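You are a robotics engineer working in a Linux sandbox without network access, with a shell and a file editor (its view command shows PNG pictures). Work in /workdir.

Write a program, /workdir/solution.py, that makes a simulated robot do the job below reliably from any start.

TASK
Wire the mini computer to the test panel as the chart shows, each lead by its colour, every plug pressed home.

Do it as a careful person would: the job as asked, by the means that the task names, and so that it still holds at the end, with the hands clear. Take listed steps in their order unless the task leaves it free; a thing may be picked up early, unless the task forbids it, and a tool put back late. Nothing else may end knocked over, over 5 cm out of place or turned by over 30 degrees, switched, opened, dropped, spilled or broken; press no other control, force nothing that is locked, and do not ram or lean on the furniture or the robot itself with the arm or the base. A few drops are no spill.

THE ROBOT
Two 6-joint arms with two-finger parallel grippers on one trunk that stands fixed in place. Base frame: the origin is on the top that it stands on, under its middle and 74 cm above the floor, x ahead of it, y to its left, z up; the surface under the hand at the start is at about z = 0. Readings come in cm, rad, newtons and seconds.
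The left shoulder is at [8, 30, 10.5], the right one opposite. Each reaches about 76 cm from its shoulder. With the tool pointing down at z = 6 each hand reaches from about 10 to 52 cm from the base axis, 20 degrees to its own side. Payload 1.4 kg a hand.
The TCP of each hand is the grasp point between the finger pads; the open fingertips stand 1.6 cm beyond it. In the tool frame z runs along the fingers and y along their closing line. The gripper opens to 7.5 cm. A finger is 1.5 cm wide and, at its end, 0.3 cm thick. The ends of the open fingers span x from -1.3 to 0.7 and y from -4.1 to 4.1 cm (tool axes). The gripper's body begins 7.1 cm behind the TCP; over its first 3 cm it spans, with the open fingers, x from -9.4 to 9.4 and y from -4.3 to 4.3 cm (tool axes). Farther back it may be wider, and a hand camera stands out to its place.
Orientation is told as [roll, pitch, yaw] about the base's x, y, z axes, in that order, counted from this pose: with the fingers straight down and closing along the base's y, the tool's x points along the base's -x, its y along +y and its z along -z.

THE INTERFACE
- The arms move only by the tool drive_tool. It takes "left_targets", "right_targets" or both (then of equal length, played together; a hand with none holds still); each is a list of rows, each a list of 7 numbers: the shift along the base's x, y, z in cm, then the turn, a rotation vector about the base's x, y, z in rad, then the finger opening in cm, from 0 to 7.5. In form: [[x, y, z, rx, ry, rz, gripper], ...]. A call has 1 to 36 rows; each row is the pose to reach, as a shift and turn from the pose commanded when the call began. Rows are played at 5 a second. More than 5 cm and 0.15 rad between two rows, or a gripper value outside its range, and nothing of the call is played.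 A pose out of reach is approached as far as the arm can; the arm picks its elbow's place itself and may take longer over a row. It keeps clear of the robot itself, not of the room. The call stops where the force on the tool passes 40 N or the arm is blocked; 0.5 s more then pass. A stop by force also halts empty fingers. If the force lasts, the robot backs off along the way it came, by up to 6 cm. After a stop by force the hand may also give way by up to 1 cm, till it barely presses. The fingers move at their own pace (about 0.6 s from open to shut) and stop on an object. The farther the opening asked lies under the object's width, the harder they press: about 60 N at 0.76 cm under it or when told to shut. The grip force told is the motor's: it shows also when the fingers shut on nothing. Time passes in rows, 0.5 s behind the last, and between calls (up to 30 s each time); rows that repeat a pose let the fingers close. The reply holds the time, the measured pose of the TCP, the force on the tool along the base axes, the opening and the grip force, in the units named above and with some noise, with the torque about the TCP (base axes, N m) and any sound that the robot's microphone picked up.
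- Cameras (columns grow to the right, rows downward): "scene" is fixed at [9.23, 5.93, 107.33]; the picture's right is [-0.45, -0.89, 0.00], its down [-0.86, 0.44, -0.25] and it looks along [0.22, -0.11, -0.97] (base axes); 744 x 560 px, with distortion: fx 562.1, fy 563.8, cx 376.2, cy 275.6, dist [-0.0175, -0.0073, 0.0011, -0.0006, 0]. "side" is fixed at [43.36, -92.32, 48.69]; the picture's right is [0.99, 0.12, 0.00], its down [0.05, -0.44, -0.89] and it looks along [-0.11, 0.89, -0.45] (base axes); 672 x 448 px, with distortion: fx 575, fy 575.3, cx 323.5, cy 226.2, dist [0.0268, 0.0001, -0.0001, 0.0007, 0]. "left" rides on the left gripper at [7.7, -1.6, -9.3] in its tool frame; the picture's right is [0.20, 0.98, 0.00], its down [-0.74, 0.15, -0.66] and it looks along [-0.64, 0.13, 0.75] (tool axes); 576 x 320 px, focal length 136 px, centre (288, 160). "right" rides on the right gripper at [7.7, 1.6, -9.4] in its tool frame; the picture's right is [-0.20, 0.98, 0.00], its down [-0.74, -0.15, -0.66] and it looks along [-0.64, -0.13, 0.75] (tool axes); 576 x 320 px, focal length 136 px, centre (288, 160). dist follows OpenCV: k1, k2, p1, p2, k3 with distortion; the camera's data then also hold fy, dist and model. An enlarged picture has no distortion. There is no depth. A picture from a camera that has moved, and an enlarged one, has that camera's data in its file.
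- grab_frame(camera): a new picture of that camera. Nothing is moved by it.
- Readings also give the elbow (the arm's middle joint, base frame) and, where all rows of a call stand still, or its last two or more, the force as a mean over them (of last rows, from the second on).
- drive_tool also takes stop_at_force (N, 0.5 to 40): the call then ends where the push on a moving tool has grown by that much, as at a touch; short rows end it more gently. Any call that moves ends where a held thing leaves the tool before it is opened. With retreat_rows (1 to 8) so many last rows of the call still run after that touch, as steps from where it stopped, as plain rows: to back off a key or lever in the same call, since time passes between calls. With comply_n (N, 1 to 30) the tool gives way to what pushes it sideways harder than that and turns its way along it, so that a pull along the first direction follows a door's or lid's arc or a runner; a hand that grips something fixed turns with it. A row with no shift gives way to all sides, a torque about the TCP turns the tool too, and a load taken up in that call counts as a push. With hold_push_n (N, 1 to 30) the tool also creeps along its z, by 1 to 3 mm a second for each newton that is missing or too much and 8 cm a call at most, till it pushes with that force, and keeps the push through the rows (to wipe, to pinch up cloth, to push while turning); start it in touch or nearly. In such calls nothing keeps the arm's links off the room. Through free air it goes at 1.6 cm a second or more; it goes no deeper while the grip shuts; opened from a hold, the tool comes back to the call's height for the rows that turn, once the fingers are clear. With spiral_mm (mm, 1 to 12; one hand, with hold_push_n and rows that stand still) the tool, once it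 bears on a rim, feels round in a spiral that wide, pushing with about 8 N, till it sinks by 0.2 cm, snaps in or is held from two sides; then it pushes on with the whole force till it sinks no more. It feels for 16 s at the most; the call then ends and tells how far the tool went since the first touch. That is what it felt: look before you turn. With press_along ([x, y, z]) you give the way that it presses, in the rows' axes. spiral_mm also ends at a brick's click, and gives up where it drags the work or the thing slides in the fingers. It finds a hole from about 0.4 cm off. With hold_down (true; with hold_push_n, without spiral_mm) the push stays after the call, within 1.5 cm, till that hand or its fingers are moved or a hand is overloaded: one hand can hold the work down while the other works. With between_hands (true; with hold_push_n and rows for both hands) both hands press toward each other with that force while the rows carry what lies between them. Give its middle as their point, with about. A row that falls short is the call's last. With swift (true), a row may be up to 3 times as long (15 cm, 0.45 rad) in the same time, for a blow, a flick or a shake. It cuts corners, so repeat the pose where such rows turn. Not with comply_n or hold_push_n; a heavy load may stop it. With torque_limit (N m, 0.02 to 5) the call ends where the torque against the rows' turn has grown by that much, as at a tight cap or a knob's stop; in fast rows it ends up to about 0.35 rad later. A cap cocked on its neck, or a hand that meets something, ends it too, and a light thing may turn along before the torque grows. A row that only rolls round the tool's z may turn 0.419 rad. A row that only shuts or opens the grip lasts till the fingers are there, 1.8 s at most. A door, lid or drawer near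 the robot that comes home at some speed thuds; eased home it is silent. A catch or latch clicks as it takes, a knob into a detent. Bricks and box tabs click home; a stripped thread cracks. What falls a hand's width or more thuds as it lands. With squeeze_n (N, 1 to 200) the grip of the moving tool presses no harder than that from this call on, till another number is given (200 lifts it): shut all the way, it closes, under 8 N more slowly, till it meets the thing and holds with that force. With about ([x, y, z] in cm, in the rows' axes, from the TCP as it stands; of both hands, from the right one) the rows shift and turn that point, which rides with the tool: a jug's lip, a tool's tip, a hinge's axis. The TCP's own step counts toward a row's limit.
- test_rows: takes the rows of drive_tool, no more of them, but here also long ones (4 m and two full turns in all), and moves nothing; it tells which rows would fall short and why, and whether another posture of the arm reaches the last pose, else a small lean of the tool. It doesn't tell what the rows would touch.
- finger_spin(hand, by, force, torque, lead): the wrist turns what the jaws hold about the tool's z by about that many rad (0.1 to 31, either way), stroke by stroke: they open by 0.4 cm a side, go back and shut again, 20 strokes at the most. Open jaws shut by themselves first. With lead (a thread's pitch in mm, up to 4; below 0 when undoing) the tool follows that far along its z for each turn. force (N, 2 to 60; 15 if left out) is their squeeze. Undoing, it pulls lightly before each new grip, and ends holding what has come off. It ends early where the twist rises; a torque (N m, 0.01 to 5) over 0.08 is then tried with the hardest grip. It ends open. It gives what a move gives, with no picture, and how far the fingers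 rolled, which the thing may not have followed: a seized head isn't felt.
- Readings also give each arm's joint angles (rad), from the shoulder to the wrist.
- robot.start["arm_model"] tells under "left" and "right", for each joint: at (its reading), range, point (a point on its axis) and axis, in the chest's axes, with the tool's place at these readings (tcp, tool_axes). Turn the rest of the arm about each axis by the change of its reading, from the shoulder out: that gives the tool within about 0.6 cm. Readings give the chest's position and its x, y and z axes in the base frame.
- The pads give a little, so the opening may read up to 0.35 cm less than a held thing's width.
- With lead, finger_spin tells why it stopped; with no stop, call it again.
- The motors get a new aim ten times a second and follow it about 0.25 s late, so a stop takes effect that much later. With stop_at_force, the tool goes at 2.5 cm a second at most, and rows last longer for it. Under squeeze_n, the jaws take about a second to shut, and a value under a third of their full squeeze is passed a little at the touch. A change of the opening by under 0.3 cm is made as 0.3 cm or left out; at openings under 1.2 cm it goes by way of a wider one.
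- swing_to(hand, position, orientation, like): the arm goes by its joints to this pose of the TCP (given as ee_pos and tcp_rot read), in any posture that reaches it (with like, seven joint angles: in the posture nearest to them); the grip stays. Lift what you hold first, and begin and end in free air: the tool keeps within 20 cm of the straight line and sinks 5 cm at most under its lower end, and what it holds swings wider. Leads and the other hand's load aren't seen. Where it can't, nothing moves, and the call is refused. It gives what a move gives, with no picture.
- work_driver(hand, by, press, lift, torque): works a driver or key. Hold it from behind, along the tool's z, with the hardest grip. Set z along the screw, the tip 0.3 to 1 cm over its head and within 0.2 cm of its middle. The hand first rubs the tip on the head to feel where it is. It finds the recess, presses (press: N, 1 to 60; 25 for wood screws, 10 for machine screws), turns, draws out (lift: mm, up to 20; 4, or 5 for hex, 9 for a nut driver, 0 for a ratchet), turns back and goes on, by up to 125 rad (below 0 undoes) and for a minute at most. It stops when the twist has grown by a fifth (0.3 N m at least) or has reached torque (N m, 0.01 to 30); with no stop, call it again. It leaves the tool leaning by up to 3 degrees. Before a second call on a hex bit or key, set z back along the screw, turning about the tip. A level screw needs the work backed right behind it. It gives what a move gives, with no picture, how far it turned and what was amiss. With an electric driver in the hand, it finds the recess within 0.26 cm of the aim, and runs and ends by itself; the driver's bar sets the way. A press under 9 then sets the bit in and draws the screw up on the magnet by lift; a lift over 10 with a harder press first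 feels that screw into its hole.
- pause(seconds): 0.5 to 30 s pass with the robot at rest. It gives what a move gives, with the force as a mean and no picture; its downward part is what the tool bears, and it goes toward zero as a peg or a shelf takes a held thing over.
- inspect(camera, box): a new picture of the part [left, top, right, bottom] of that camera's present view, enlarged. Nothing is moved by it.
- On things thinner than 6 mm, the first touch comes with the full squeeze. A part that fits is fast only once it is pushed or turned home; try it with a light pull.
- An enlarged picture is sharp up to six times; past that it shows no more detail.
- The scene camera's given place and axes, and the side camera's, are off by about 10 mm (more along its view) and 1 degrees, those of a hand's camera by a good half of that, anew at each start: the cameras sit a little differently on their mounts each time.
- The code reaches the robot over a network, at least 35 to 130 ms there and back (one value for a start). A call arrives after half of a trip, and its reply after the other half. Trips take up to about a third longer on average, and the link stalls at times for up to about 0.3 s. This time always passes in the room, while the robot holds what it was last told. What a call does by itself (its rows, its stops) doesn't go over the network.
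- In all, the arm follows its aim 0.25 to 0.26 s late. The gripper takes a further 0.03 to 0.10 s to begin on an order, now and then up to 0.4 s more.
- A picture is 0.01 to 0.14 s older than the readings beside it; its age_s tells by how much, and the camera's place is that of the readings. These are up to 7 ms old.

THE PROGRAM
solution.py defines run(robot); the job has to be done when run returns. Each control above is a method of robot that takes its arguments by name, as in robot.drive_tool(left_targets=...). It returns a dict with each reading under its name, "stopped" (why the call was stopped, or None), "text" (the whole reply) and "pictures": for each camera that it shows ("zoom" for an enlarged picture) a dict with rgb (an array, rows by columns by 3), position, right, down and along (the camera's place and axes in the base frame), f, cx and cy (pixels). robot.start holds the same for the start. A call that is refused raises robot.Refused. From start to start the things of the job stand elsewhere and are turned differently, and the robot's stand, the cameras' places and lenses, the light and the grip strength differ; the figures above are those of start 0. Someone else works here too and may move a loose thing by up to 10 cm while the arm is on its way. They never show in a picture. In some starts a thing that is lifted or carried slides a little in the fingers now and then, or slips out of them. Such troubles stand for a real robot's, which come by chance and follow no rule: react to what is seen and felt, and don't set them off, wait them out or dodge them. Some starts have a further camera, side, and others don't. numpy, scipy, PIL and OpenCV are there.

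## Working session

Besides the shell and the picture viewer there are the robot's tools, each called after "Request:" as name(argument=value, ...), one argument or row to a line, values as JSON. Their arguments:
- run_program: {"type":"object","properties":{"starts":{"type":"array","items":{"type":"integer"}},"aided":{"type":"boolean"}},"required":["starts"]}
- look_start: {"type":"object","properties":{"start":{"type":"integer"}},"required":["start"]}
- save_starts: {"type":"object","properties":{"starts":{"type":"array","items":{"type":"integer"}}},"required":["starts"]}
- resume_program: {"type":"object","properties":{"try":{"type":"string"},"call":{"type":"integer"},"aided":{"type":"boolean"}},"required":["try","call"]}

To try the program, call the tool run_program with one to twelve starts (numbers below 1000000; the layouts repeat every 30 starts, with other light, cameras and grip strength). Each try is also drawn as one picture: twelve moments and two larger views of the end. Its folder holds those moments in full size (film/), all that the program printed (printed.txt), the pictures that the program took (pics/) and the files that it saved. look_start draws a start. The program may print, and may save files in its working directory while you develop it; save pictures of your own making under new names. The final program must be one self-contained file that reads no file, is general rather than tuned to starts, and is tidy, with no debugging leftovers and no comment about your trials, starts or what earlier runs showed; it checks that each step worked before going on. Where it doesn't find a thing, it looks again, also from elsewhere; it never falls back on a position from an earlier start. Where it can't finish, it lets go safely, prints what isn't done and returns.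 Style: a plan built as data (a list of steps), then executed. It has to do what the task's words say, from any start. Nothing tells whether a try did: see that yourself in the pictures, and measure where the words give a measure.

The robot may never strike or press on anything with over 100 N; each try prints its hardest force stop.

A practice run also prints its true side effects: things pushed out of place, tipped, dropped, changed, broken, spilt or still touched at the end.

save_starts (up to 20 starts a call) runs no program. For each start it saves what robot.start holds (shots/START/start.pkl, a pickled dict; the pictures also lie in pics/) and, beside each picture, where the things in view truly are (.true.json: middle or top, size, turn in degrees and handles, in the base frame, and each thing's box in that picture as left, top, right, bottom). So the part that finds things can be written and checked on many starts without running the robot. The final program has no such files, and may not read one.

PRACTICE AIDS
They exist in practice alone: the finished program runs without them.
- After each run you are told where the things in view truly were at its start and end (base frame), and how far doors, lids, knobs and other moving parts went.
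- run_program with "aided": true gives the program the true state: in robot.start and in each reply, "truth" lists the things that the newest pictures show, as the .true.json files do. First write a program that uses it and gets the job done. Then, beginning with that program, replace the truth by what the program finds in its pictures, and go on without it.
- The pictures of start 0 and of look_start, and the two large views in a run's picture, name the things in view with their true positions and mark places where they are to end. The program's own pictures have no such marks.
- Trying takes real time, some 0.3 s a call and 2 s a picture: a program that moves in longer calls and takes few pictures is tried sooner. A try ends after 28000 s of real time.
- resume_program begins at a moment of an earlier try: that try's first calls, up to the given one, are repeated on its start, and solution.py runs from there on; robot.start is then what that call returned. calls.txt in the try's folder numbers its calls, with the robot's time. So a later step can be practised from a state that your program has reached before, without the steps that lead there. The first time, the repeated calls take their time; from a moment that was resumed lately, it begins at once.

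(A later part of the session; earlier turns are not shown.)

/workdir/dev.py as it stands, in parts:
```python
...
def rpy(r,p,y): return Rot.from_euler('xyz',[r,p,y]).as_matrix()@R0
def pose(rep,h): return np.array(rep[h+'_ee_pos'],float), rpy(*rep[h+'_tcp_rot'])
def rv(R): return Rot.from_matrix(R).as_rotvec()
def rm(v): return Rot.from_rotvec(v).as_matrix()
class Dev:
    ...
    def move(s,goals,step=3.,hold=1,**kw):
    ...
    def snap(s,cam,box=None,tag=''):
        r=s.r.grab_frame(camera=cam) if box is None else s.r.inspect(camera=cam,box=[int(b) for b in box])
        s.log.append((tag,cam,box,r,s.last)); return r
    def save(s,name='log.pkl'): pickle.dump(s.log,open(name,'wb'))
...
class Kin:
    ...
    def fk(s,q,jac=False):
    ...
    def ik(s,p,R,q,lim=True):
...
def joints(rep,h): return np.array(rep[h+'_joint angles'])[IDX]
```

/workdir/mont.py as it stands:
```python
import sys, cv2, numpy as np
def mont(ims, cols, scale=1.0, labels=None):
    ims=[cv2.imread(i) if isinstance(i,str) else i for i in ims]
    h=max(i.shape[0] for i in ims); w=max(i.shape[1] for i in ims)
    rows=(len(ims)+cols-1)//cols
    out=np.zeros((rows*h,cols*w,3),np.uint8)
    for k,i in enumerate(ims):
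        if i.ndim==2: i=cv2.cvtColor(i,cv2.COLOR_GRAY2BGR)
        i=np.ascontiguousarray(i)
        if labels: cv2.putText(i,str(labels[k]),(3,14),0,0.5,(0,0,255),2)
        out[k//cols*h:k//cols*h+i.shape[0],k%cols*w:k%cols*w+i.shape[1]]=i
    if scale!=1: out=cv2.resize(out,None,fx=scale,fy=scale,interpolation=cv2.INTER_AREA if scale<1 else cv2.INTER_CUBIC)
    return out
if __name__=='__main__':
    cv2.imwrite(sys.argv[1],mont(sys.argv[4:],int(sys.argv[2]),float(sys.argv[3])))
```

```bash
cd /workdir; cat > an1.py <<'E'
import pickle,glob,numpy as np
np.set_printoptions(precision=1,suppress=True,linewidth=200)
L=pickle.load(open(sorted(glob.glob('runs/*/L.pkl'))[-1],'rb'))
for h in('left','right'):
    R=[l for l in L if l['h']==h and l['tag']=='rand']
    e=np.array([l['q0']+l['dq'][-1]-l['q'] for l in R]); tau=np.array([l['J'].T@np.r_[l['F'][:3]/100,l['F'][3:]] for l in R])
    for j in range(6):
        k=np.polyfit(e[:,j],tau[:,j],1); print(h,j,'K %.1f off %.2f res %.2f'%(k[0],k[1],np.std(tau[:,j]-np.polyval(k,e[:,j]))))
A=[l for l in L if l['h']=='left' and l['tag']!='rand'];B=[l for l in L if l['h']=='right' and l['tag']!='rand']
for a,b in zip(A,B): print(a['tag'],(a['q']-a['q0'])*1e3,(b['q']-b['q0'])*1e3)
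E
python3 an1.py | tr -s ' '
```

```text
left 0 K -17.5 off 0.02 res 0.16
left 1 K -4.6 off 0.06 res 0.43
left 2 K -64.8 off -0.07 res 0.39
left 3 K 2.6 off 0.03 res 0.49
left 4 K -2.5 off 0.02 res 0.09
left 5 K -5.0 off 0.00 res 0.04
right 0 K -14.9 off -0.00 res 0.17
right 1 K -8.7 off -0.07 res 0.32
right 2 K -39.1 off -0.14 res 0.36
right 3 K 3.6 off -0.11 res 0.33
right 4 K -1.8 off 0.00 res 0.10
right 5 K -3.6 off -0.00 res 0.04
alt_a [ 3.1 4.5 1.5 -2.5 1.3 1.4] [ 1.4 1.5 2.2 1.7 1.8 -0.2]
alt_b [ 0.4 8. 2.5 -2.5 -4.6 1.2] [ 1.2 4.9 0.9 1.8 2.4 -0.3]
slow [-1.2 3.8 2.6 -1.6 -1.5 -2.6] [ 0.9 3.2 2.6 -0.8 -0.7 1.1]
short [ 4.2 3. 5.2 -4.5 1.7 -0.4] [ 4.3 6. -0.3 -0.8 3.8 2.5]
alt_a [ 3.4 2.8 6.3 -5.4 1.4 1.7] [ 2.7 1.4 5.8 -3.4 3.6 0.9]
alt_b [ 0.5 5.3 7. -3.7 -2.7 1.2] [1. 5.5 1.9 0.1 1.9 1.4]
slow [ 1.3 6.7 -0.6 3.2 -0.5 2.1] [ 2.4 -2.7 11.3 -5.1 2.1 2.5]
short [ 1. 8.4 1.5 -3.9 2.4 -2.3] [-0.4 4.8 2.4 2.6 3.1 0.2]
alt_a [ 0.9 3. 3.1 -1.6 0.9 1.3] [ 0.3 2.9 3.4 -3. 1.5 0.5]
alt_b [ 2. 1.6 5.3 -0.5 3.4 4.5] [ 1.9 0.4 5.4 -0.4 1.5 2.1]
slow [-0.6 5.7 3.2 -1.8 -1. -1.8] [-1.1 6.1 -4. 1.2 1.7 1.1]
short [1.8 5.9 3.7 1.5 1.6 0.8] [2.9 1. 4.4 0.1 2.2 1.2]
pulse1.0 [ 2.8 5.2 4.3 -0.2 2.5 1.7] [1.5 1.8 3.2 0.6 2.4 1.7]
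pulse1.0 [ 3.2 5.2 4.3 -0.7 1.1 0.1] [0.5 2. 3. 0.7 2.7 2.7]
pulse1.0 [ 1.9 5.1 4. -0.2 1.3 0.8] [1.5 1.7 2.8 1. 2.4 1.7]
pulse-1.0 [ 0.9 5.3 3.9 -1.5 0.9 1.6] [ 0.9 1.5 3.1 0.6 0.7 -0.8]
pulse-1.0 [ 1.3 4.5 3.4 -2. 1.6 1.8] [2.8 2.3 1.9 1.2 1.2 1.1]
pulse-1.0 [ 2.2 3.1 4.9 -2.8 -0.3 1.6] [1.7 2.4 1.8 1.1 0.9 0.1]
pulse1.3 [1.8 4.1 3.2 0.4 0.9 1.5] [-0. 5.7 -0.7 2.9 3.5 0.4]
pulse1.3 [2.6 3.7 3.7 0.4 1.1 2.3] [-0.6 5.9 -1. 2.8 3. 1.8]
pulse1.3 [1.9 3.7 3.2 0.9 1.2 2.6] [ 0. 6. -1.5 3.2 3.2 2.4]
pulse-1.3 [ 1.1 3.8 2.9 -0.9 1.6 1.6] [ 2.1 -0.8 4.1 -0.4 -0.6 0.2]
pulse-1.3 [ 0.4 3.2 3.9 -3.7 0.5 -1.2] [ 2. -5.3 14. -6. -1.5 -2.7]
pulse-1.3 [ 3.1 3.4 3.2 -3.2 0.7 -0.6] [-0.8 -5. 12.5 -4.7 -1.4 -2.5]
pulse1.6 [ 1.8 5.1 1.3 1.1 0.3 -0.5] [ 0.8 8.2 -2.9 2.2 1.8 1.2]
pulse1.6 [ 1.6 7.2 -4.6 4.9 0.3 -0.6] [-0.5 8.5 -2.8 2.3 4. 1.9]
pulse1.6 [ 1.7 7.2 -4.6 5. 0.6 0.4] [ 0. 8.3 -2.7 2.7 6.1 2.4]
pulse-1.6 [ 3. -1.2 10. -3.4 0.3 0.5] [-1. -4. 9.3 -0.6 -2.4 -4.5]
pulse-1.6 [ 2.3 -1.1 9.9 -3.5 0.1 -0.2] [-0.7 -4.6 10.1 -2.8 -1.9 -4.3]
pulse-1.6 [ 1. -2.6 10.6 -5.3 -1.5 -1.7] [-2.4 -6. 9.7 -2.5 -4.5 -7. ]
pulse2.0 [ 5.1 16.3 -12.2 4.1 2.5 3.8] [ 5. 14.5 -10.9 4.7 5.9 5.3]
pulse2.0 [ 4. 16.1 -14.1 10.4 2.4 5. ] [ 4.6 15.2 -9.7 5.2 7. 7. ]
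pulse2.0 [ 3.8 16.4 -14.1 11.7 4. 5. ] [ 3.1 14.5 -11.9 9.1 6.9 7.5]
pulse-2.0 [-0.1 -7.1 14.6 -4.5 -0.4 -4.6] [ 0.5 -11.9 12.5 1.2 -1.1 -2.3]
pulse-2.0 [ -0.5 -7.2 15. -11.4 -4.8 -5.6] [ -4.6 -11.3 13.8 -3.6 -5.7 -9.2]
pulse-2.0 [-2.1 -5.7 13.2 -9.6 -6.5 -6. ] [ -4.3 -10.9 13.4 -3.6 -5.6 -8.9]
pulse2.5 [ 4.1 21.3 -15.9 5. 2.5 3. ] [ 3.5 19.2 -14.4 6.2 9.1 4. ]
pulse2.5 [ 4.1 24.2 -23.2 13.8 6.5 7.2] [ 5.2 18. -10.7 7.3 11.7 8.7]
pulse2.5 [ 4.5 19. -8.7 10.3 7.8 8.1] [ 6.2 18.2 -11.9 9.7 8.4 8.8]
pulse-2.5 [-3.8 -7.9 14.2 -7.3 -3. -3.7] [-4.9 -8.1 12.1 -5.2 -6.2 -7.6]
pulse-2.5 [ -4.2 -10.2 17.9 -12.6 -8.7 -9.3] [ -4.9 -8.2 20.3 -13.6 -7.8 -9.6]
pulse-2.5 [ -5.1 -11.9 20.2 -14.6 -9.6 -10.2] [ -8.4 -11.6 19.8 -16.3 -11.1 -11.4]
```

```bash
cd /workdir; cat >> dev.py <<'E'
BAND=np.array([9,20,-20,16,14,13])*1e-3
class Dev2(Dev):
    def __init__(s,robot):
        super().__init__(robot); s.K={h:Kin(robot.start,h) for h in('left','right')}; s.rec=[]
    def q(s,h): return s.K[h].ik(*pose(s.last,h),joints(s.last,h),lim=False)[0]
    def jrows(s,h,qs,g,**kw):
        rows=[]
        for q in qs:
            p,R=s.K[h].fk(q); rows.append([*map(float,p-s.cmd[h][0]),*map(float,rv(R@s.cmd[h][1].T)),g])
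        s.cmd[h]=(p,R); s.last=s.r.drive_tool(**{h+'_targets':rows},**kw)
        if s.last['stopped']: print('STOP',s.last['stopped'])
        s.rec.append(dict(h=h,t=s.last['t'],qs=qs,q=s.q(h),J=s.K[h].fk(s.q(h),True)[2],F=np.r_[s.last[h+'_force'],s.last[h+'_torque']]))
    def settle(s,h,p,R,g):
        q=s.K[h].ik(np.array(p,float),R,s.q(h))[0]
        s.jrows(h,[q+BAND*(2.3-1.5*k/12)*(-1)**k for k in range(13)]+[q],g); s.show(h,'settle')
    def show(s,h,tag):
        p,R=pose(s.last,h); print(tag,h,'t',s.last['t'],'at',np.round(p,2),'err',np.round(p-s.cmd[h][0],2),np.round(np.degrees(rv(R@s.cmd[h][1].T)),1),'F',s.last[h+'_force'],'gap',s.last[h+'_finger_gap'],s.last[h+'_gripper_force'])
    def look(s,h,P,zoom,tag=''):
        c=s.cam(h); v=np.array([c['right'],c['down'],c['along']])@(np.array(P)-c['position']); u=c['f']*v[:2]/v[2]+[288,160]
        w,hh=288/zoom,160/zoom; u=np.clip(u,[w,hh],[576-w,320-hh])
        return s.snap(h,[u[0]-w,u[1]-hh,u[0]+w,u[1]+hh],tag)
    def cam(s,h):
        p0,Ra=pose(s.r.start,h); c=s.r.start['pictures'][h]; p,R=pose(s.last,h); D=R@Ra.T
        return dict(position=D@(c['position']-p0)+p,right=D@c['right'],down=D@c['down'],along=D@c['along'],f=c['f'])
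def Rz(a): return rm([0,0,a])
E
cat > solution.py <<'E'
import sys,os; sys.path.insert(0,'/workdir')
import numpy as np
from dev import *
np.set_printoptions(precision=2,suppress=True,linewidth=200)
def run(robot):
    d=Dev2(robot); A=np.array; h='left'
    T={t['name'].split()[0]:t for t in robot.start['truth'] if 'plug' in t['name'] and t['centre'][1]>0}
    d.move({h:(A([38,29,12.]),rpy(0,0,0),7.5)})
    for c in ['green','white','black','yellow']:
        P=A(T[c]['centre'])
        d.move({h:(P+[4,0,5],rpy(0,-0.3,0),7.5)})
        d.look(h,P,3.5,c+' side')
    for c,w in [('white',1.6)]:
        P=A(T[c]['centre']); yaw=np.radians(T[c]['yaw']+90); R=rpy(0,-0.35,yaw)
        tip=R[:,2]*1.6
        G=P*[1,1,0]-tip+[0,0,0.2]
        d.move({h:(G+[0,0,5],R,4)}); d.settle(h,G+[0,0,2.5],R,4)
        d.snap(h); d.look(h,P,4)
        d.move({h:(G+[0,0,-0.3],R,4)},step=0.6); d.look(h,P,4)
        d.move({h:(G+[0,0,-0.3],R,0)},hold=5); d.look(h,P,4)
        d.move({h:(G+[0,0,6],R,0)}); d.look(h,pose(d.last,h)[0]+R[:,2]*1.2,4)
        R=rpy(0,-0.35,0)
        d.move({h:(A([38,20,6]),R,0)}); d.snap(h); d.look(h,pose(d.last,h)[0]+R[:,2]*1.2,4)
        d.settle(h,A([39,20,5]),R,0); d.look(h,pose(d.last,h)[0]+R[:,2]*1.2+[2,0,0],6)
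        d.snap('scene'); d.snap('side')
    d.save()
E
```

```text
(no output)
```

Request:
run_program(
  starts=[0],
  aided=true,
)

```text
start 0: the program ran to its end; ended at 26 s after 26 calls; force stops 0; side effects: bench white lead a is still touched; picture: runs/006_start0/film.png
truly, at the start (base frame, cm): black test lead middle [31.4, -11.6, 0.3]; black lead plug middle [27.5, 20.1, 0.6], turned 0.0 degrees; black lead plug middle [35.6, -43.4, 0.6], turned -173.0 degrees; green test lead middle [29.7, -3.6, 0.3]; green lead plug middle [33.8, 28.4, 0.6], turned -5.0 degrees; green lead plug middle [26.5, -35.6, 0.6], turned 174.0 degrees; red test lead middle [16.7, -7.5, 0.2]; red lead plug middle [14.5, 24.8, 0.5], turned 4.0 degrees; red lead plug middle [19.0, -39.9, 0.5], turned -176.0 degrees; white test lead middle [33.6, -1.3, 0.3]; white lead plug middle [29.3, 30.7, 0.5], turned 3.0 degrees; white lead plug middle [37.9, -33.3, 0.5], turned -172.0 degrees; yellow test lead middle [22.2, -9.9, 0.3]; yellow lead plug middle [21.7, 22.6, 0.6], turned 1.0 degrees; yellow lead plug middle [22.7, -42.4, 0.6], turned -179.0 degrees; spacer middle [20.8, -52.3, 1.7], turned -90.0 degrees
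truly, at the end (base frame, cm): black test lead middle [31.4, -11.6, 0.3]; black lead plug middle [27.5, 20.1, 0.6], turned 0.0 degrees; black lead plug middle [35.6, -43.4, 0.6], turned -173.0 degrees; green test lead middle [29.6, -3.6, 0.3]; green lead plug middle [33.8, 28.4, 0.6], turned -4.0 degrees; green lead plug middle [26.5, -35.7, 0.6], turned 174.0 degrees; red test lead middle [16.7, -7.5, 0.2]; red lead plug middle [14.5, 24.8, 0.5], turned 4.0 degrees; red lead plug middle [19.0, -39.9, 0.5], turned -176.0 degrees; white test lead middle [32.4, -2.1, 0.8]; white lead plug middle [37.8, 20.5, 3.2], turned -90.0 degrees; white lead plug middle [37.9, -33.0, 0.5], turned -172.0 degrees; yellow test lead middle [22.2, -9.9, 0.3]; yellow lead plug middle [21.7, 22.6, 0.6], turned 1.0 degrees; yellow lead plug middle [22.7, -42.4, 0.6], turned -179.0 degrees; spacer middle [20.8, -52.3, 1.7], turned -90.0 degrees
left t 1.1 cmd [38. 29. 12.] err [ 0.03  0.18 -0.17] [-0.6  0.7  0. ] F [3.3, 1.3, 2.0] gap 7.51 None
left t 2.5 cmd [37.8 28.4  5.6] err [-0.34  0.03 -0.3 ] [-0.4  2.  -0.3] F [3.6, 1.1, 0.3] gap 7.51 None
left t 3.7 cmd [33.3 30.7  5.5] err [ 0.17 -0.09  0.01] [0.4 0.7 0.4] F [2.5, -1.2, 0.5] gap 7.51 None
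left t 5.3 cmd [31.5 20.1  5.6] err [-0.21 -0.04 -0.17] [-0.6  0.1 -1. ] F [-3.3, 1.6, -1.6] gap 7.51 None
left t 6.7 cmd [25.7 22.6  5.6] err [ 0.5  -0.44  0.17] [-0.8 -0.5 -0.5] F [1.9, -0.5, 1.4] gap 7.51 None
left t 10.5 cmd [29.33 30.15  6.7 ] err [-0.33 -0.32 -0.23] [-0.9  0.3 -1. ] F [-2.9, 0.5, -0.9] gap 4.0 None
settle left t 13.9 at [29.15 30.18  4.07] err [-0.18  0.03 -0.13] [-0.1  0.3 -0.1] F [-1.6, -0.2, -0.3] gap 4.0 0.0
left t 15.8 cmd [29.33 30.15  1.4 ] err [ 0.22 -0.05  0.51] [-0.1 -0.7 -0.2] F [0.3, 0.0, 1.5] gap 4.0 None
left t 17.8 cmd [29.33 30.15  1.4 ] err [ 0.18 -0.07  0.46] [-0.1 -0.6 -0.2] F [0.6, 0.0, 5.1] gap 1.48 None
left t 19.2 cmd [29.33 30.15  7.7 ] err [-0.18 -0.07 -0.6 ] [-0.1  0.5 -0.3] F [-0.5, 1.1, -2.1] gap 1.48 None
left t 22.8 cmd [38. 20.  6.] err [-0.93  0.72 -0.25] [1.1 1.4 1.4] F [-2.4, 0.9, -0.2] gap 1.48 None
settle left t 26.3 at [37.23 20.62  4.55] err [-1.77  0.62 -0.45] [ 1.6  3.9 -0.1] F [-2.2, 0.4, -1.2] gap 1.48 59.9
```

```bash
cd /workdir; f=$(ls -d runs/* | tail -1); python3 mont.py v/a.png 3 1 $(ls $f/pics/*.png | grep -v -e 000_ -e scene -e side)
```

```text
(no output)
```

View /workdir/v/a.png

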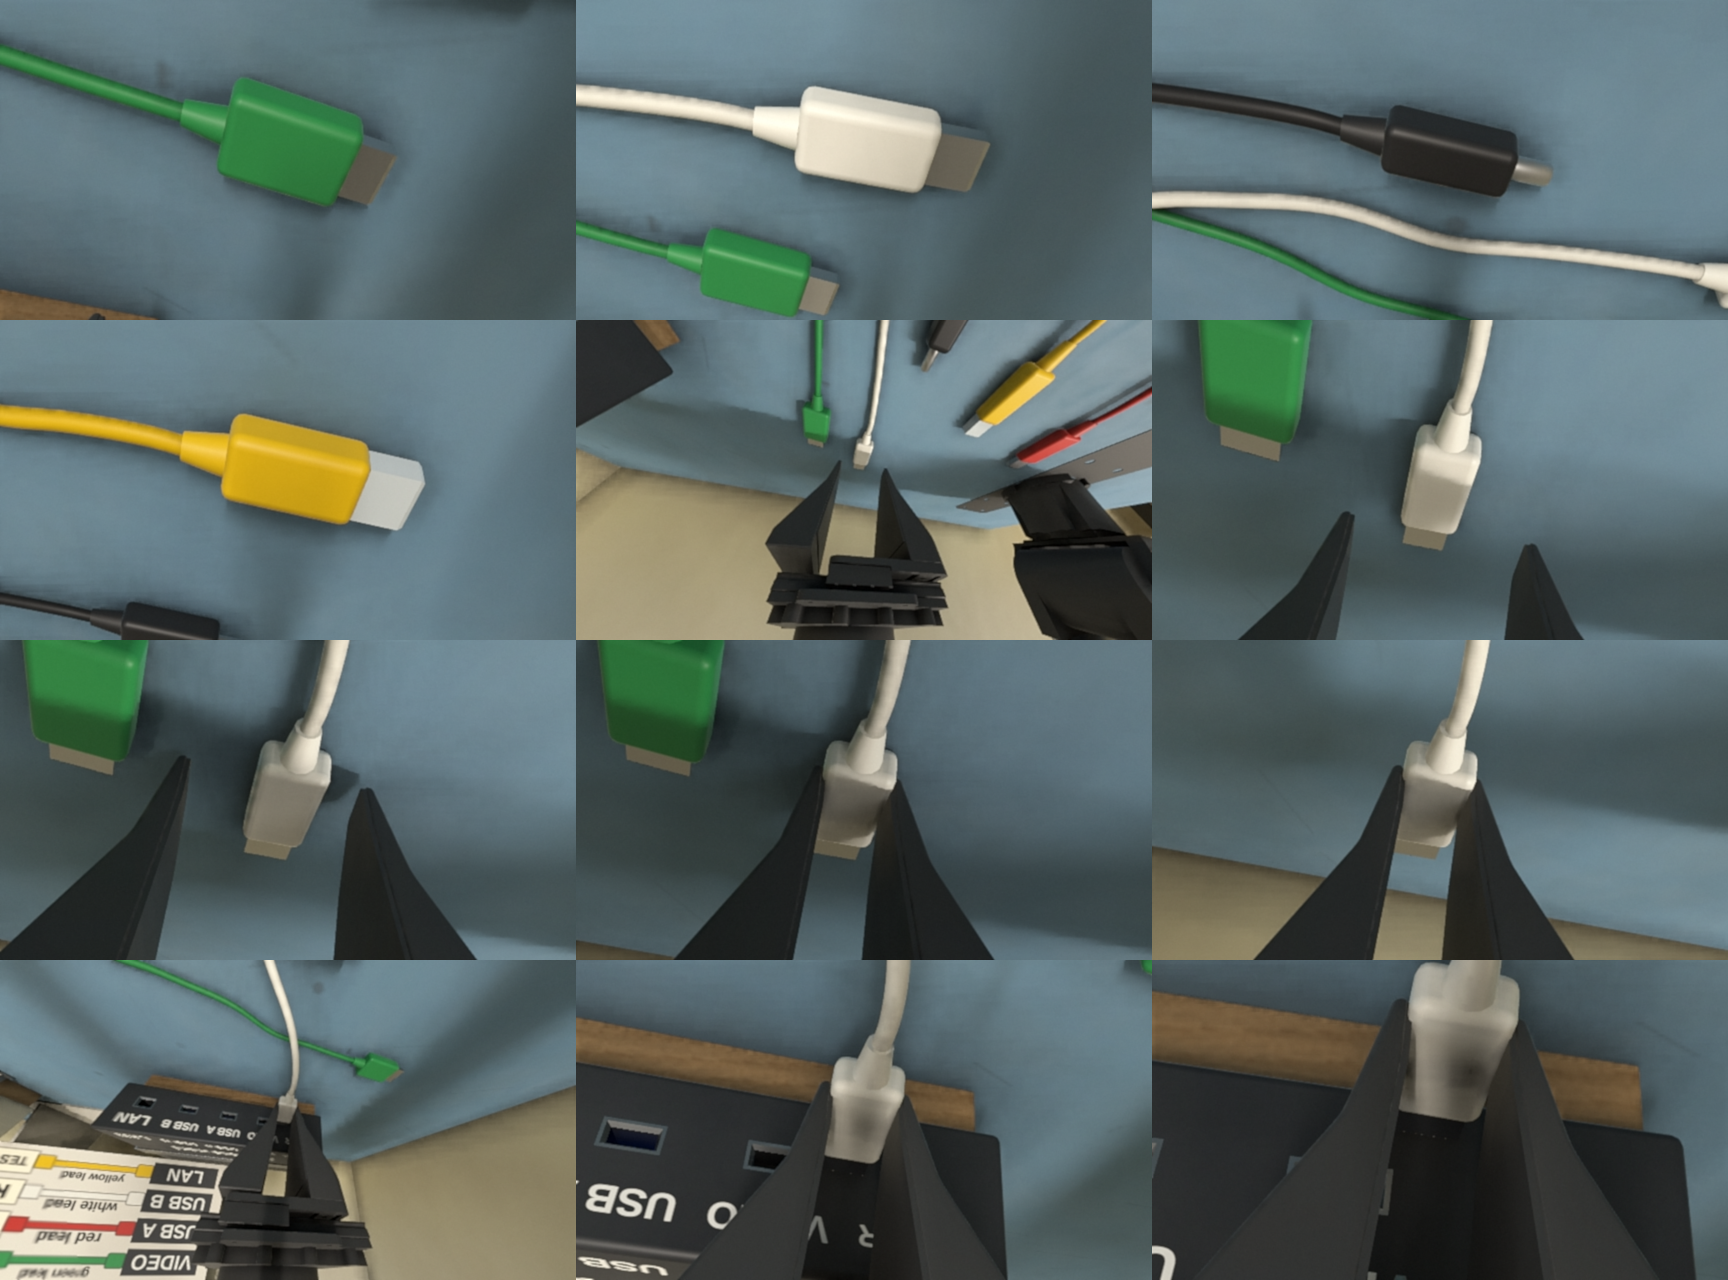

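```bash
cd /workdir; cat > solution.py <<'E'
import sys,os; sys.path.insert(0,'/workdir')
import numpy as np
from dev import *
np.set_printoptions(precision=2,suppress=True,linewidth=200)
def run(robot):
    d=Dev2(robot); A=np.array; h='left'
    C={'left':A([43,16.,4]),'right':A([43,-22.,4])}
    d.move({'right':(A([30,-40,14.]),rpy(0,0,0),7.5)})
    for dx,dy,z,pit,yaw in [(-9,0,4,-0.6,0),(-7,6,3.5,-0.5,-0.3),(-7,-6,3.5,-0.5,0.3),(-5,0,10,-0.3,0),(-6,0,3,-0.55,0),(-10,0,18,-0.2,0)]:
        d.move({k:(A([C[k][0]+dx,C[k][1]+dy,z]),rpy(0,pit,yaw),7.5) for k in C}); d.last=robot.pause(seconds=1)
        for k in C:
            d.look(k,C[k],2.5,'dev')
    d.move({k:(A([25,30 if k=='left' else -40,14.]),rpy(0,0,0),7.5) for k in C})
    d.snap('scene',[150,180,330,320],'scene'); d.snap('scene',[350,90,530,230],'scene')
    T={t['name'].split()[0]:t for t in robot.start['truth'] if 'plug' in t['name'] and t['centre'][1]>0}
    c='white'
    P=A(T[c]['centre']); yaw=np.radians(T[c]['yaw']+90); R=rpy(0,-0.35,yaw)
    tip=R[:,2]*1.6
    G=P*[1,1,0]-tip+[0,0,0.2]
    d.move({h:(G+[0,0,5],R,4)}); d.settle(h,G+[0,0,2.5],R,4)
    d.move({h:(G+[0,0,-0.6],R,4)},step=0.6)
    d.move({h:(G+[0,0,-0.6],R,0)},hold=5)
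    d.move({h:(G+[0,0,6],R,0)})
    R=rpy(0,-0.35,0)
    d.move({h:(A([34,18,6]),R,0)})
    d.settle(h,A([35,18,5.5]),R,0); d.look(h,pose(d.last,h)[0]+R[:,2]*1.2,4)
    for x in [36,37,38,39,40,41,42,43,44,45]:
        q=d.K[h].ik(A([x,18,5.5]),R,d.q(h))[0]
        d.jrows(h,[q]*3,0); r=d.rec[-1]
        print(x,pose(d.last,h)[0],'e',np.round((q-r['q'])*1e3),'tau',r['J'].T@np.r_[r['F'][:3]/100,r['F'][3:]],r['F'][:3])
    d.look(h,pose(d.last,h)[0]+R[:,2]*1.2,4)
    d.save()
E
```

```text
(no output)
```

Request:
run_program(
  starts=[0],
  aided=true,
)

```text
start 0: the program ran to its end; ended at 56 s after 47 calls; force stops 0; side effects: bench white lead a is still touched; picture: runs/007_start0/film.png
truly, at the start (base frame, cm): black test lead middle [31.4, -11.6, 0.3]; black lead plug middle [27.5, 20.1, 0.6], turned 0.0 degrees; black lead plug middle [35.6, -43.4, 0.6], turned -173.0 degrees; green test lead middle [29.7, -3.6, 0.3]; green lead plug middle [33.8, 28.4, 0.6], turned -5.0 degrees; green lead plug middle [26.5, -35.6, 0.6], turned 174.0 degrees; red test lead middle [16.7, -7.5, 0.2]; red lead plug middle [14.5, 24.8, 0.5], turned 4.0 degrees; red lead plug middle [19.0, -39.9, 0.5], turned -176.0 degrees; white test lead middle [33.6, -1.3, 0.3]; white lead plug middle [29.3, 30.7, 0.5], turned 3.0 degrees; white lead plug middle [37.9, -33.3, 0.5], turned -172.0 degrees; yellow test lead middle [22.2, -9.9, 0.3]; yellow lead plug middle [21.7, 22.6, 0.6], turned 1.0 degrees; yellow lead plug middle [22.7, -42.4, 0.6], turned -179.0 degrees; spacer middle [20.8, -52.3, 1.7], turned -90.0 degrees
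truly, at the end (base frame, cm): black test lead middle [31.4, -11.6, 0.3]; black lead plug middle [27.5, 20.1, 0.6], turned 0.0 degrees; black lead plug middle [35.6, -43.4, 0.6], turned -173.0 degrees; green test lead middle [29.6, -3.6, 0.3]; green lead plug middle [33.8, 28.4, 0.6], turned -4.0 degrees; green lead plug middle [26.5, -35.7, 0.6], turned 174.0 degrees; red test lead middle [16.7, -7.5, 0.2]; red lead plug middle [14.5, 24.8, 0.5], turned 4.0 degrees; red lead plug middle [19.0, -39.9, 0.5], turned -176.0 degrees; white test lead middle [31.7, -2.8, 1.3]; white lead plug middle [37.4, 17.9, 4.1], turned -91.0 degrees; white lead plug middle [37.9, -33.1, 0.5], turned -173.0 degrees; yellow test lead middle [22.2, -9.9, 0.3]; yellow lead plug middle [21.7, 22.6, 0.6], turned 1.0 degrees; yellow lead plug middle [22.7, -42.4, 0.6], turned -179.0 degrees; thumb nut middle [25.2, -52.3, 1.6], turned 180.0 degrees
right t 17.0 cmd [ 37. -22.   3.] err [-0.28 -0.07 -0.17] [-0.4  1.7  0.6] F [2.4, -0.1, 0.4] gap 7.51 None
left t 20.6 cmd [33. 16. 18.] err [0.   0.15 0.04] [ 0.5 -1.3 -0.5] F [-2.4, 1.1, -3.0] gap 7.51 None
right t 20.6 cmd [ 33. -22.  18.] err [ 0.1  -0.01  0.04] [-0.2 -1.1  0.6] F [-2.3, -0.3, -2.5] gap 7.51 None
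left t 24.4 cmd [25. 30. 14.] err [ 0.42 -0.05 -0.03] [ 0.5 -0.5  0.4] F [3.2, -1.7, 1.4] gap 7.51 None
right t 24.4 cmd [ 25. -40.  14.] err [ 0.4 -0.1  0.2] [-0.6 -0.9 -0.9] F [1.5, -0.4, 1.8] gap 7.51 None
left t 28.1 cmd [29.33 30.15  6.7 ] err [ 0.15 -0.04  0.51] [-1.  -0.3 -0.5] F [0.6, 0.5, 1.0] gap 4.0 None
settle left t 31.5 at [29.19 30.17  4.09] err [-0.14  0.02 -0.11] [-0.1  0.3 -0.1] F [-0.3, -0.6, -1.2] gap 4.0 0.0
left t 33.5 cmd [29.33 30.15  1.1 ] err [0.08 0.02 0.56] [-0.1 -0.2 -0.1] F [1.3, -0.7, 4.9] gap 4.0 None
left t 35.6 cmd [29.33 30.15  1.1 ] err [-0.6   0.01  0.53] [-0.1  1.3 -0.3] F [-1.0, 0.6, 5.9] gap 1.48 None
left t 37.0 cmd [29.33 30.15  7.7 ] err [-0.2  -0.06 -0.66] [-0.2  1.  -0.4] F [-0.2, 0.2, -0.9] gap 1.48 None
left t 40.5 cmd [34. 18.  6.] err [-0.65  0.65 -0.28] [0.6 0.9 1.1] F [-1.4, 1.6, -2.0] gap 1.48 None
settle left t 43.9 at [34.84 18.01  5.29] err [-0.16  0.01 -0.21] [ 0.4  0.3 -0.2] F [0.5, 0.3, -0.3] gap 1.48 60.3
36 [35.38 18.09  5.36] e [ -9.  15. -21.  -2.  -9.  -7.] tau [ 0.08  0.62  1.25  0.65 -0.04  0.  ] [-2.5  0.6 -1.7]
37 [36.46 18.12  5.43] e [ -8.  15. -19.  -1. -11.  -6.] tau [-0.04  0.74  1.45  0.76  0.01 -0.02] [-2.7  1.1 -2. ]
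38 [37.21 18.05  5.36] e [-11.  16. -23.  -6. -10.  -8.] tau [ 0.29  0.4   1.32  0.84 -0.13  0.05] [-3.8  0.3 -0.9]
39 [37.29 18.12  5.13] e [-14.  18. -30. -34.   0. -10.] tau [ 0.16  0.55  2.    1.35 -0.09  0.01] [-5.6  1.4 -1. ]
40 [37.37 18.16  5.12] e [-16.  21. -32. -69.  11.  -9.] tau [ 0.76  0.41  2.34  1.77 -0.38  0.07] [-7.9  0.3 -0.2]
41 [37.44 18.19  5.05] e [ -19.   23.  -35. -102.   21.  -11.] tau [ 0.88 -0.01  2.5   2.23 -0.43 -0.  ] [-9.8  0.8  1.5]
42 [37.51 18.23  4.91] e [ -22.   22.  -39. -133.   28.  -12.] tau [ 1.36  0.21  3.05  2.47 -0.53  0.09] [-11.8  -0.2   0.6]
43 [37.45 18.25  5.03] e [ -27.   27.  -42. -173.   33.  -21.] tau [ 1.33 -0.23  3.44  3.   -0.45  0.11] [-14.6   0.8   1.8]
44 [37.38 18.24  5.17] e [ -30.   31.  -45. -213.   44.  -27.] tau [ 1.79 -0.53  3.43  3.18 -0.67  0.18] [-16.   -0.2   2.6]
45 [37.31 18.23  5.35] e [ -32.   38.  -51. -249.   55.  -30.] tau [ 2.31 -0.98  3.6   3.64 -0.93  0.31] [-18.5  -1.2   4. ]
```

```bash
cd /workdir; f=$(ls -d runs/* | tail -1); python3 mont.py v/a.png 4 0.85 $(ls $f/pics/*.png | grep -v -e 000_ | sed -n '1,12p;15,16p')
```

```text
(no output)
```

View /workdir/v/a.png

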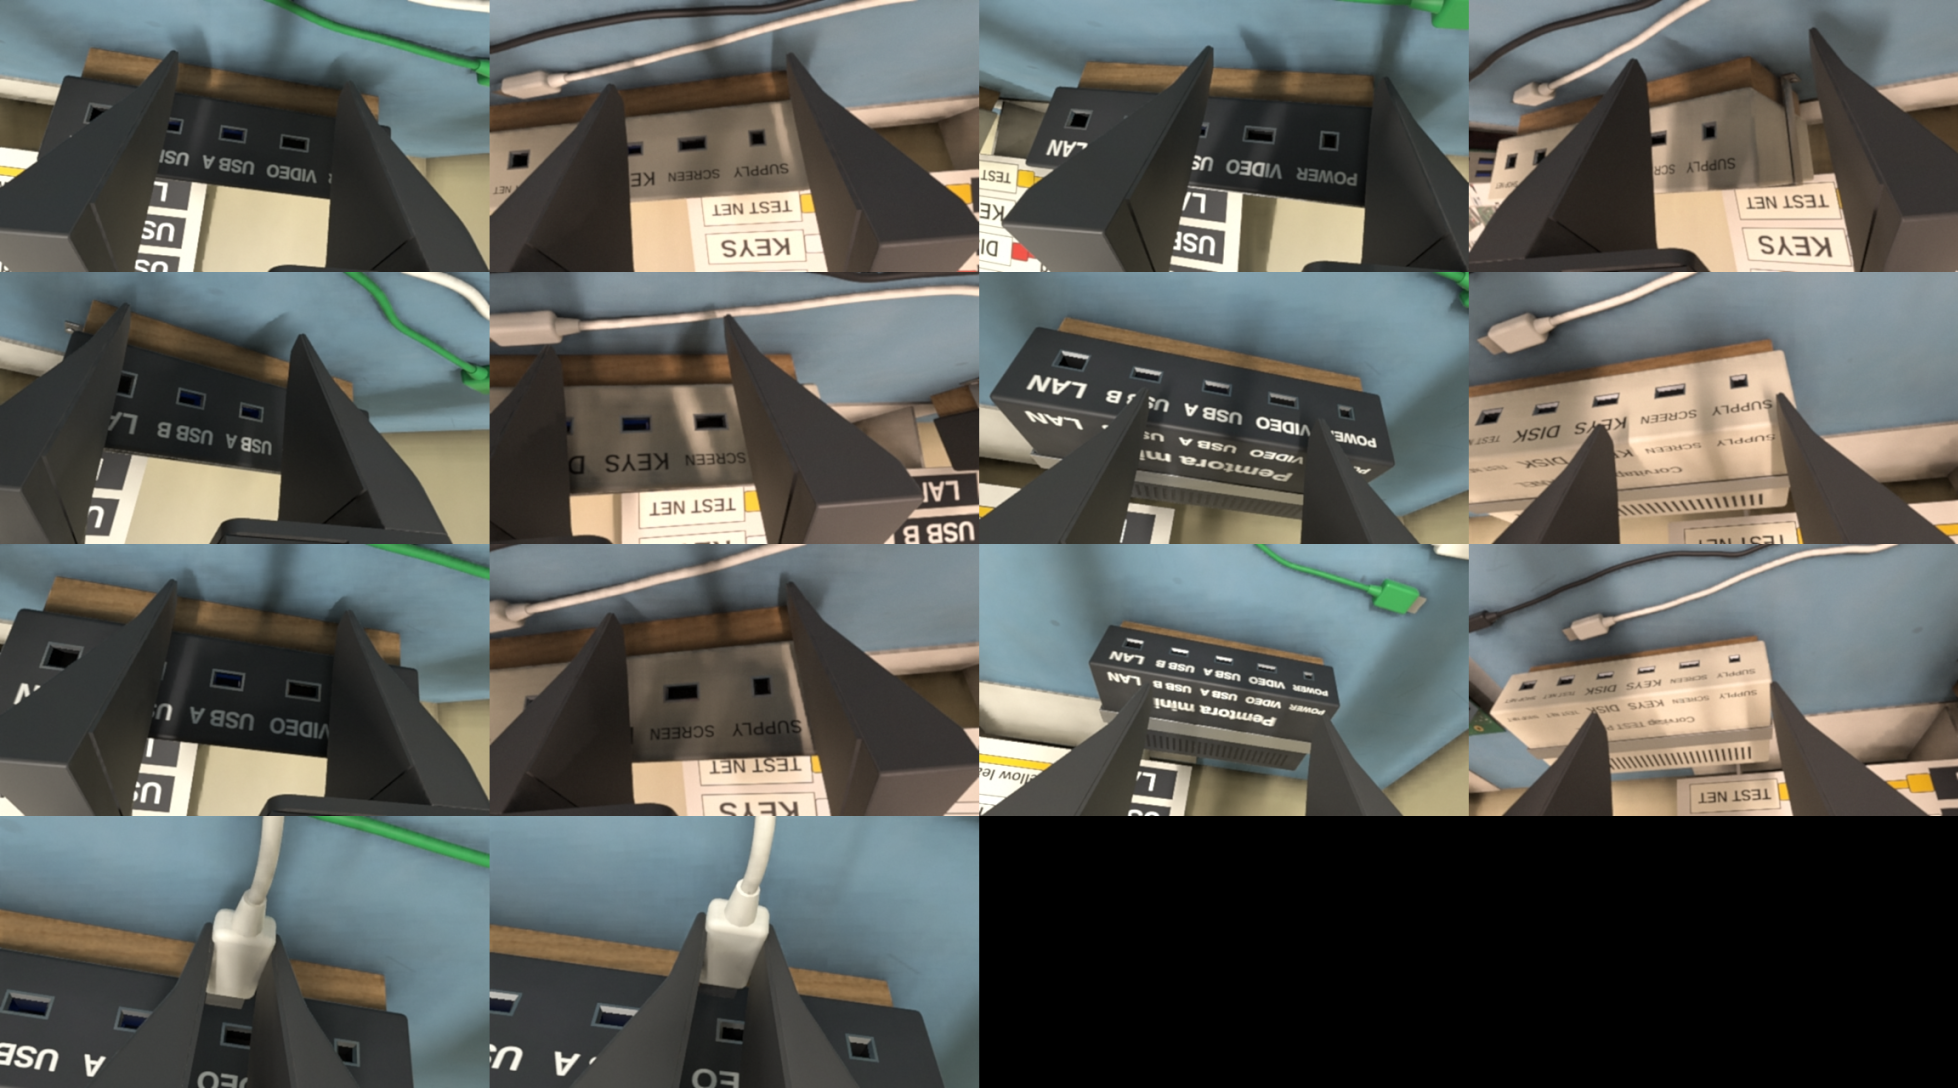

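```bash
cd /workdir; cat > solution.py <<'E'
import sys,os; sys.path.insert(0,'/workdir')
import numpy as np
from dev import *
np.set_printoptions(precision=2,suppress=True,linewidth=200)
def run(robot):
    d=Dev2(robot); A=np.array; H=('left','right'); S={'left':1,'right':-1}
    d.move({k:(A([33,S[k]*30,16.]),rpy(0,0,0),7.5) for k in H})
    d.move({k:(A([26,S[k]*17,10.]),rpy(0,0.25,-S[k]*1.0),7.5) for k in H})
    for g in (7.5,4,1.5):
        d.move({k:(d.cmd[k][0],d.cmd[k][1],g) for k in H},hold=3)
        for k in H: d.snap(k,[144,120,432,280],'fing'); 
        if g<7:
            for k in H: d.snap(k,[240,132,336,185],'fing6')
    C={'left':A([41,17.,4]),'right':A([43,-25.,4])}
    for dx,dy,z,pit,yaw in [(-6,0,11,-0.3,0),(-4,4,9,-0.3,0),(-4,-4,9,-0.3,0),(-8,7,12,-0.45,-0.4),(-8,-7,12,-0.45,0.4)]:
        d.move({k:(A([C[k][0]+dx,C[k][1]+dy,z]),rpy(0,pit,yaw),7.5) for k in C}); d.last=robot.pause(seconds=1)
        for k in C:
            d.look(k,C[k],3,'dev')
            if dx==-4:
                for e in (-4,4): d.look(k,C[k]+[0,e,0.7],5,'dev')
    d.save()
E
```

```text
(no output)
```

Request:
run_program(
  starts=[0,2],
)

```text
start 0: the program ran to its end; ended at 28 s after 43 calls; force stops 0; side effects: none; picture: runs/008_start0/film.png
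truly, at the start (base frame, cm): black test lead middle [31.4, -11.6, 0.3]; black lead plug middle [27.5, 20.1, 0.6], turned 0.0 degrees; black lead plug middle [35.6, -43.4, 0.6], turned -173.0 degrees; green test lead middle [29.7, -3.6, 0.3]; green lead plug middle [33.8, 28.4, 0.6], turned -5.0 degrees; green lead plug middle [26.5, -35.6, 0.6], turned 174.0 degrees; red test lead middle [16.7, -7.5, 0.2]; red lead plug middle [14.5, 24.8, 0.5], turned 4.0 degrees; red lead plug middle [19.0, -39.9, 0.5], turned -176.0 degrees; white test lead middle [33.6, -1.3, 0.3]; white lead plug middle [29.3, 30.7, 0.5], turned 3.0 degrees; white lead plug middle [37.9, -33.3, 0.5], turned -172.0 degrees; yellow test lead middle [22.2, -9.9, 0.3]; yellow lead plug middle [21.7, 22.6, 0.6], turned 1.0 degrees; yellow lead plug middle [22.7, -42.4, 0.6], turned -179.0 degrees; spacer middle [20.8, -52.3, 1.7], turned -90.0 degrees
truly, at the end (base frame, cm): black test lead middle [31.4, -11.6, 0.3]; black lead plug middle [27.5, 20.1, 0.6], turned 0.0 degrees; black lead plug middle [35.6, -43.4, 0.6], turned -173.0 degrees; green test lead middle [29.7, -3.6, 0.3]; green lead plug middle [33.8, 28.4, 0.6], turned -5.0 degrees; green lead plug middle [26.5, -35.6, 0.6], turned 174.0 degrees; red test lead middle [16.7, -7.5, 0.2]; red lead plug middle [14.5, 24.8, 0.5], turned 4.0 degrees; red lead plug middle [19.0, -39.9, 0.5], turned -176.0 degrees; white test lead middle [33.6, -1.3, 0.3]; white lead plug middle [29.3, 30.7, 0.5], turned 3.0 degrees; white lead plug middle [37.9, -33.3, 0.5], turned -172.0 degrees; yellow test lead middle [22.2, -9.9, 0.3]; yellow lead plug middle [21.7, 22.6, 0.6], turned 1.0 degrees; yellow lead plug middle [22.7, -42.4, 0.6],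 turned -179.0 degrees; thumb nut middle [25.2, -52.3, 1.6], turned 180.0 degrees
left t 2.6 cmd [33. 30. 16.] err [ 0.55 -0.41 -0.22] [-0.6 -0.2 -0.1] F [2.9, 0.0, 2.3] gap 7.51 None
right t 2.6 cmd [ 33. -30.  16.] err [-0.23 -0.15 -0.07] [ 0.  -0.6  0.8] F [-4.4, -0.7, -2.2] gap 7.51 None
left t 5.1 cmd [26. 17. 10.] err [-0.12 -0.15  0.59] [-1.1 -0.2  0.8] F [0.0, 0.0, 1.1] gap 7.51 None
right t 5.1 cmd [ 26. -17.  10.] err [-0.15  0.24  0.5 ] [ 0.9 -0.4 -1. ] F [0.2, 0.2, 2.0] gap 7.51 None
left t 6.5 cmd [26. 17. 10.] err [-0.11 -0.14  0.58] [-1.1 -0.2  0.7] F [0.4, 0.3, 1.5] gap 7.51 None
right t 6.5 cmd [ 26. -17.  10.] err [-0.15  0.23  0.49] [ 0.8 -0.4 -0.9] F [-0.6, -0.8, 1.1] gap 7.51 None
left t 8.2 cmd [26. 17. 10.] err [-0.09 -0.1   0.47] [-0.7 -0.   0.7] F [-0.6, 1.3, 1.3] gap 4.0 None
right t 8.2 cmd [ 26. -17.  10.] err [-0.13  0.21  0.48] [ 0.9 -0.3 -0.6] F [-1.2, 0.1, 2.3] gap 4.0 None
left t 9.9 cmd [26. 17. 10.] err [-0.1  -0.1   0.46] [-0.7 -0.   0.7] F [-0.1, 0.2, 0.6] gap 1.52 None
right t 9.9 cmd [ 26. -17.  10.] err [-0.11  0.16  0.48] [ 0.8 -0.3 -0.6] F [-0.9, 0.1, 0.5] gap 1.52 None
left t 12.9 cmd [35. 17. 11.] err [-0.22 -0.33 -0.2 ] [ 0.2  1.3 -1.4] F [3.1, -2.0, 1.7] gap 7.51 None
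right t 12.9 cmd [ 37. -25.  11.] err [-0.09 -0.02 -0.26] [-0.9  1.   0.8] F [4.0, 1.7, 1.8] gap 7.47 None
left t 15.8 cmd [37. 21.  9.] err [0.05 0.07 0.45] [ 0.5 -0.2  0.6] F [2.0, -0.4, 1.0] gap 7.51 None
right t 15.8 cmd [ 39. -21.   9.] err [-0.75 -0.1  -0.2 ] [0.1 1.1 0.7] F [-3.1, -1.0, -0.4] gap 7.47 None
left t 19.0 cmd [37. 13.  9.] err [-0.3   0.01  0.03] [-0.5 -0.1 -0.8] F [-4.2, 2.6, -1.0] gap 7.51 None
right t 19.0 cmd [ 39. -29.   9.] err [ 0.04 -0.09 -0.29] [-0.5  1.  -1. ] F [4.1, 1.1, 1.6] gap 7.47 None
left t 22.7 cmd [33. 24. 12.] err [0.24 0.06 0.13] [ 0.5 -0.1  0.7] F [1.7, -0.3, 2.1] gap 7.51 None
right t 22.7 cmd [ 35. -18.  12.] err [-0.28  0.06 -1.06] [0.  1.7 1. ] F [0.2, 0.2, -1.7] gap 7.47 None
left t 26.5 cmd [33. 10. 12.] err [-0.17  0.05 -0.13] [-0.5  0.3 -0.9] F [-1.6, 2.8, -2.5] gap 7.51 None
right t 26.5 cmd [ 35. -32.  12.] err [-0.04 -0.02 -0.08] [-0.4 -0.3 -1.4] F [-1.5, 0.5, -0.6] gap 7.47 None

start 2: the program ran to its end; ended at 28 s after 43 calls; force stops 0; side effects: none; picture: runs/008_start2/film.png
truly, at the start (base frame, cm): black test lead middle [23.0, 2.0, 0.3]; black lead plug middle [20.8, 34.2, 0.6], turned 4.0 degrees; black lead plug middle [25.3, -30.3, 0.6], turned -176.0 degrees; green test lead middle [35.0, -6.4, 0.3]; green lead plug middle [35.4, 25.1, 0.6], turned 12.0 degrees; green lead plug middle [31.6, -38.0, 0.6], turned 175.0 degrees; red test lead middle [16.3, -9.9, 0.2]; red lead plug middle [15.8, 22.6, 0.5], turned 1.0 degrees; red lead plug middle [16.9, -42.3, 0.5], turned -179.0 degrees; white test lead middle [32.1, -11.8, 0.4]; white lead plug middle [30.2, 20.6, 0.5], turned 5.0 degrees; white lead plug middle [35.5, -44.0, 0.5], turned -174.0 degrees; yellow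 test lead middle [34.8, 1.5, 0.3]; yellow lead plug middle [31.7, 33.6, 0.6], turned 3.0 degrees; yellow lead plug middle [35.4, -30.7, 0.6], turned 178.0 degrees; wiring chart middle [61.3, -12.8, 17.9], turned -91.0 degrees
truly, at the end (base frame, cm): black test lead middle [23.0, 2.0, 0.3]; black lead plug middle [20.8, 34.2, 0.6], turned 4.0 degrees; black lead plug middle [25.3, -30.3, 0.6], turned -176.0 degrees; green test lead middle [35.0, -6.4, 0.3]; green lead plug middle [35.4, 25.1, 0.6], turned 12.0 degrees; green lead plug middle [31.6, -38.0, 0.6], turned 175.0 degrees; red test lead middle [16.3, -9.9, 0.2]; red lead plug middle [15.8, 22.6, 0.5], turned 1.0 degrees; red lead plug middle [16.9, -42.3, 0.5], turned -179.0 degrees; white test lead middle [32.1, -11.8, 0.4]; white lead plug middle [30.2, 20.6, 0.5], turned 5.0 degrees; white lead plug middle [35.5, -44.0, 0.5], turned -174.0 degrees; yellow test lead middle [34.8, 1.5, 0.3]; yellow lead plug middle [31.7, 33.6, 0.6], turned 3.0 degrees; yellow lead plug middle [35.4, -30.7, 0.6], turned 178.0 degrees; thumb nut middle [25.2, -52.3, 1.6], turned 180.0 degrees
left t 1.4 cmd [33. 30. 16.] err [ 0.45 -0.37 -0.1 ] [-0.4 -0.4  0.2] F [2.4, -0.3, 1.7] gap 7.5 None
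right t 1.4 cmd [ 33. -30.  16.] err [ 0.41  0.37 -0.11] [ 0.6 -0.  -0.4] F [3.1, 0.6, 0.6] gap 7.5 None
left t 4.0 cmd [26. 17. 10.] err [-0.11 -0.05  0.5 ] [-0.8 -0.3  1.1] F [-1.3, 0.9, 1.4] gap 7.5 None
right t 4.0 cmd [ 26. -17.  10.] err [-0.1   0.1   0.56] [ 1.1 -0.4 -1.1] F [0.0, -0.8, 2.5] gap 7.5 None
left t 5.4 cmd [26. 17. 10.] err [-0.11 -0.04  0.49] [-0.8 -0.3  1. ] F [-0.1, 1.1, 1.3] gap 7.5 None
right t 5.4 cmd [ 26. -17.  10.] err [-0.08  0.09  0.55] [ 1.  -0.4 -1. ] F [-0.2, 0.3, 0.7] gap 7.5 None
left t 7.1 cmd [26. 17. 10.] err [-0.08  0.    0.45] [-0.5 -0.3  0.8] F [-0.4, 0.3, 1.5] gap 4.0 None
right t 7.1 cmd [ 26. -17.  10.] err [-0.09  0.09  0.54] [ 1.  -0.4 -1. ] F [0.1, -0.3, 1.8] gap 4.0 None
left t 9.0 cmd [26. 17. 10.] err [0.   0.   0.42] [-0.7 -0.3  0.4] F [1.1, 0.1, 0.2] gap 1.5 None
right t 9.0 cmd [ 26. -17.  10.] err [-0.11  0.09  0.53] [ 1.  -0.4 -0.9] F [0.4, -0.6, 1.8] gap 1.5 None
left t 12.1 cmd [35. 17. 11.] err [-0.15 -0.24 -0.25] [ 0.3  1.3 -1.2] F [2.2, -1.9, 0.7] gap 7.5 None
right t 12.1 cmd [ 37. -25.  11.] err [ 0.14 -0.01 -0.27] [-1.   1.2  1. ] F [4.0, 0.8, 0.9] gap 7.5 None
left t 15.0 cmd [37. 21.  9.] err [-0.06  0.09  0.19] [0.7 0.1 0.5] F [1.7, -1.1, 0.2] gap 7.5 None
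right t 15.0 cmd [ 39. -21.   9.] err [-0.81 -0.24 -0.21] [0.3 1.3 0.7] F [-2.4, -1.3, -0.7] gap 7.5 None
left t 18.5 cmd [37. 13.  9.] err [-0.16 -0.03  0.03] [-0.5 -0.2 -0.7] F [-3.2, 1.9, -1.4] gap 7.5 None
right t 18.5 cmd [ 39. -29.   9.] err [ 0.1  -0.14 -0.45] [-0.5  1.3 -0.9] F [3.1, 0.5, 1.4] gap 7.5 None
left t 22.3 cmd [33. 24. 12.] err [ 0.03 -0.03  0.04] [0.7 0.5 1. ] F [3.2, -1.6, 1.6] gap 7.5 None
right t 22.3 cmd [ 35. -18.  12.] err [-0.26  0.05 -0.98] [0.  1.8 1.2] F [0.3, 0.0, -1.7] gap 7.5 None
left t 26.2 cmd [33. 10. 12.] err [-0.15  0.03 -0.05] [-0.6  0.2 -0.9] F [-1.7, 2.9, -2.7] gap 7.5 None
right t 26.2 cmd [ 35. -32.  12.] err [ 0.07 -0.07 -0.11] [-0.3 -0.2 -1.2] F [-0.3, 1.2, -0.8] gap 7.5 None
```

```bash
cd /workdir; ls -d runs/*; f=$(ls -d runs/* | tail -1); python3 mont.py v/a.png 4 0.85 $(ls $f/pics/*.png | grep -v -e 000_ | sed -n '1,20p')
```

```text
runs/003_start0
runs/004_start0
runs/005_start1
runs/006_start0
runs/007_start0
runs/008_start0
runs/008_start2
```

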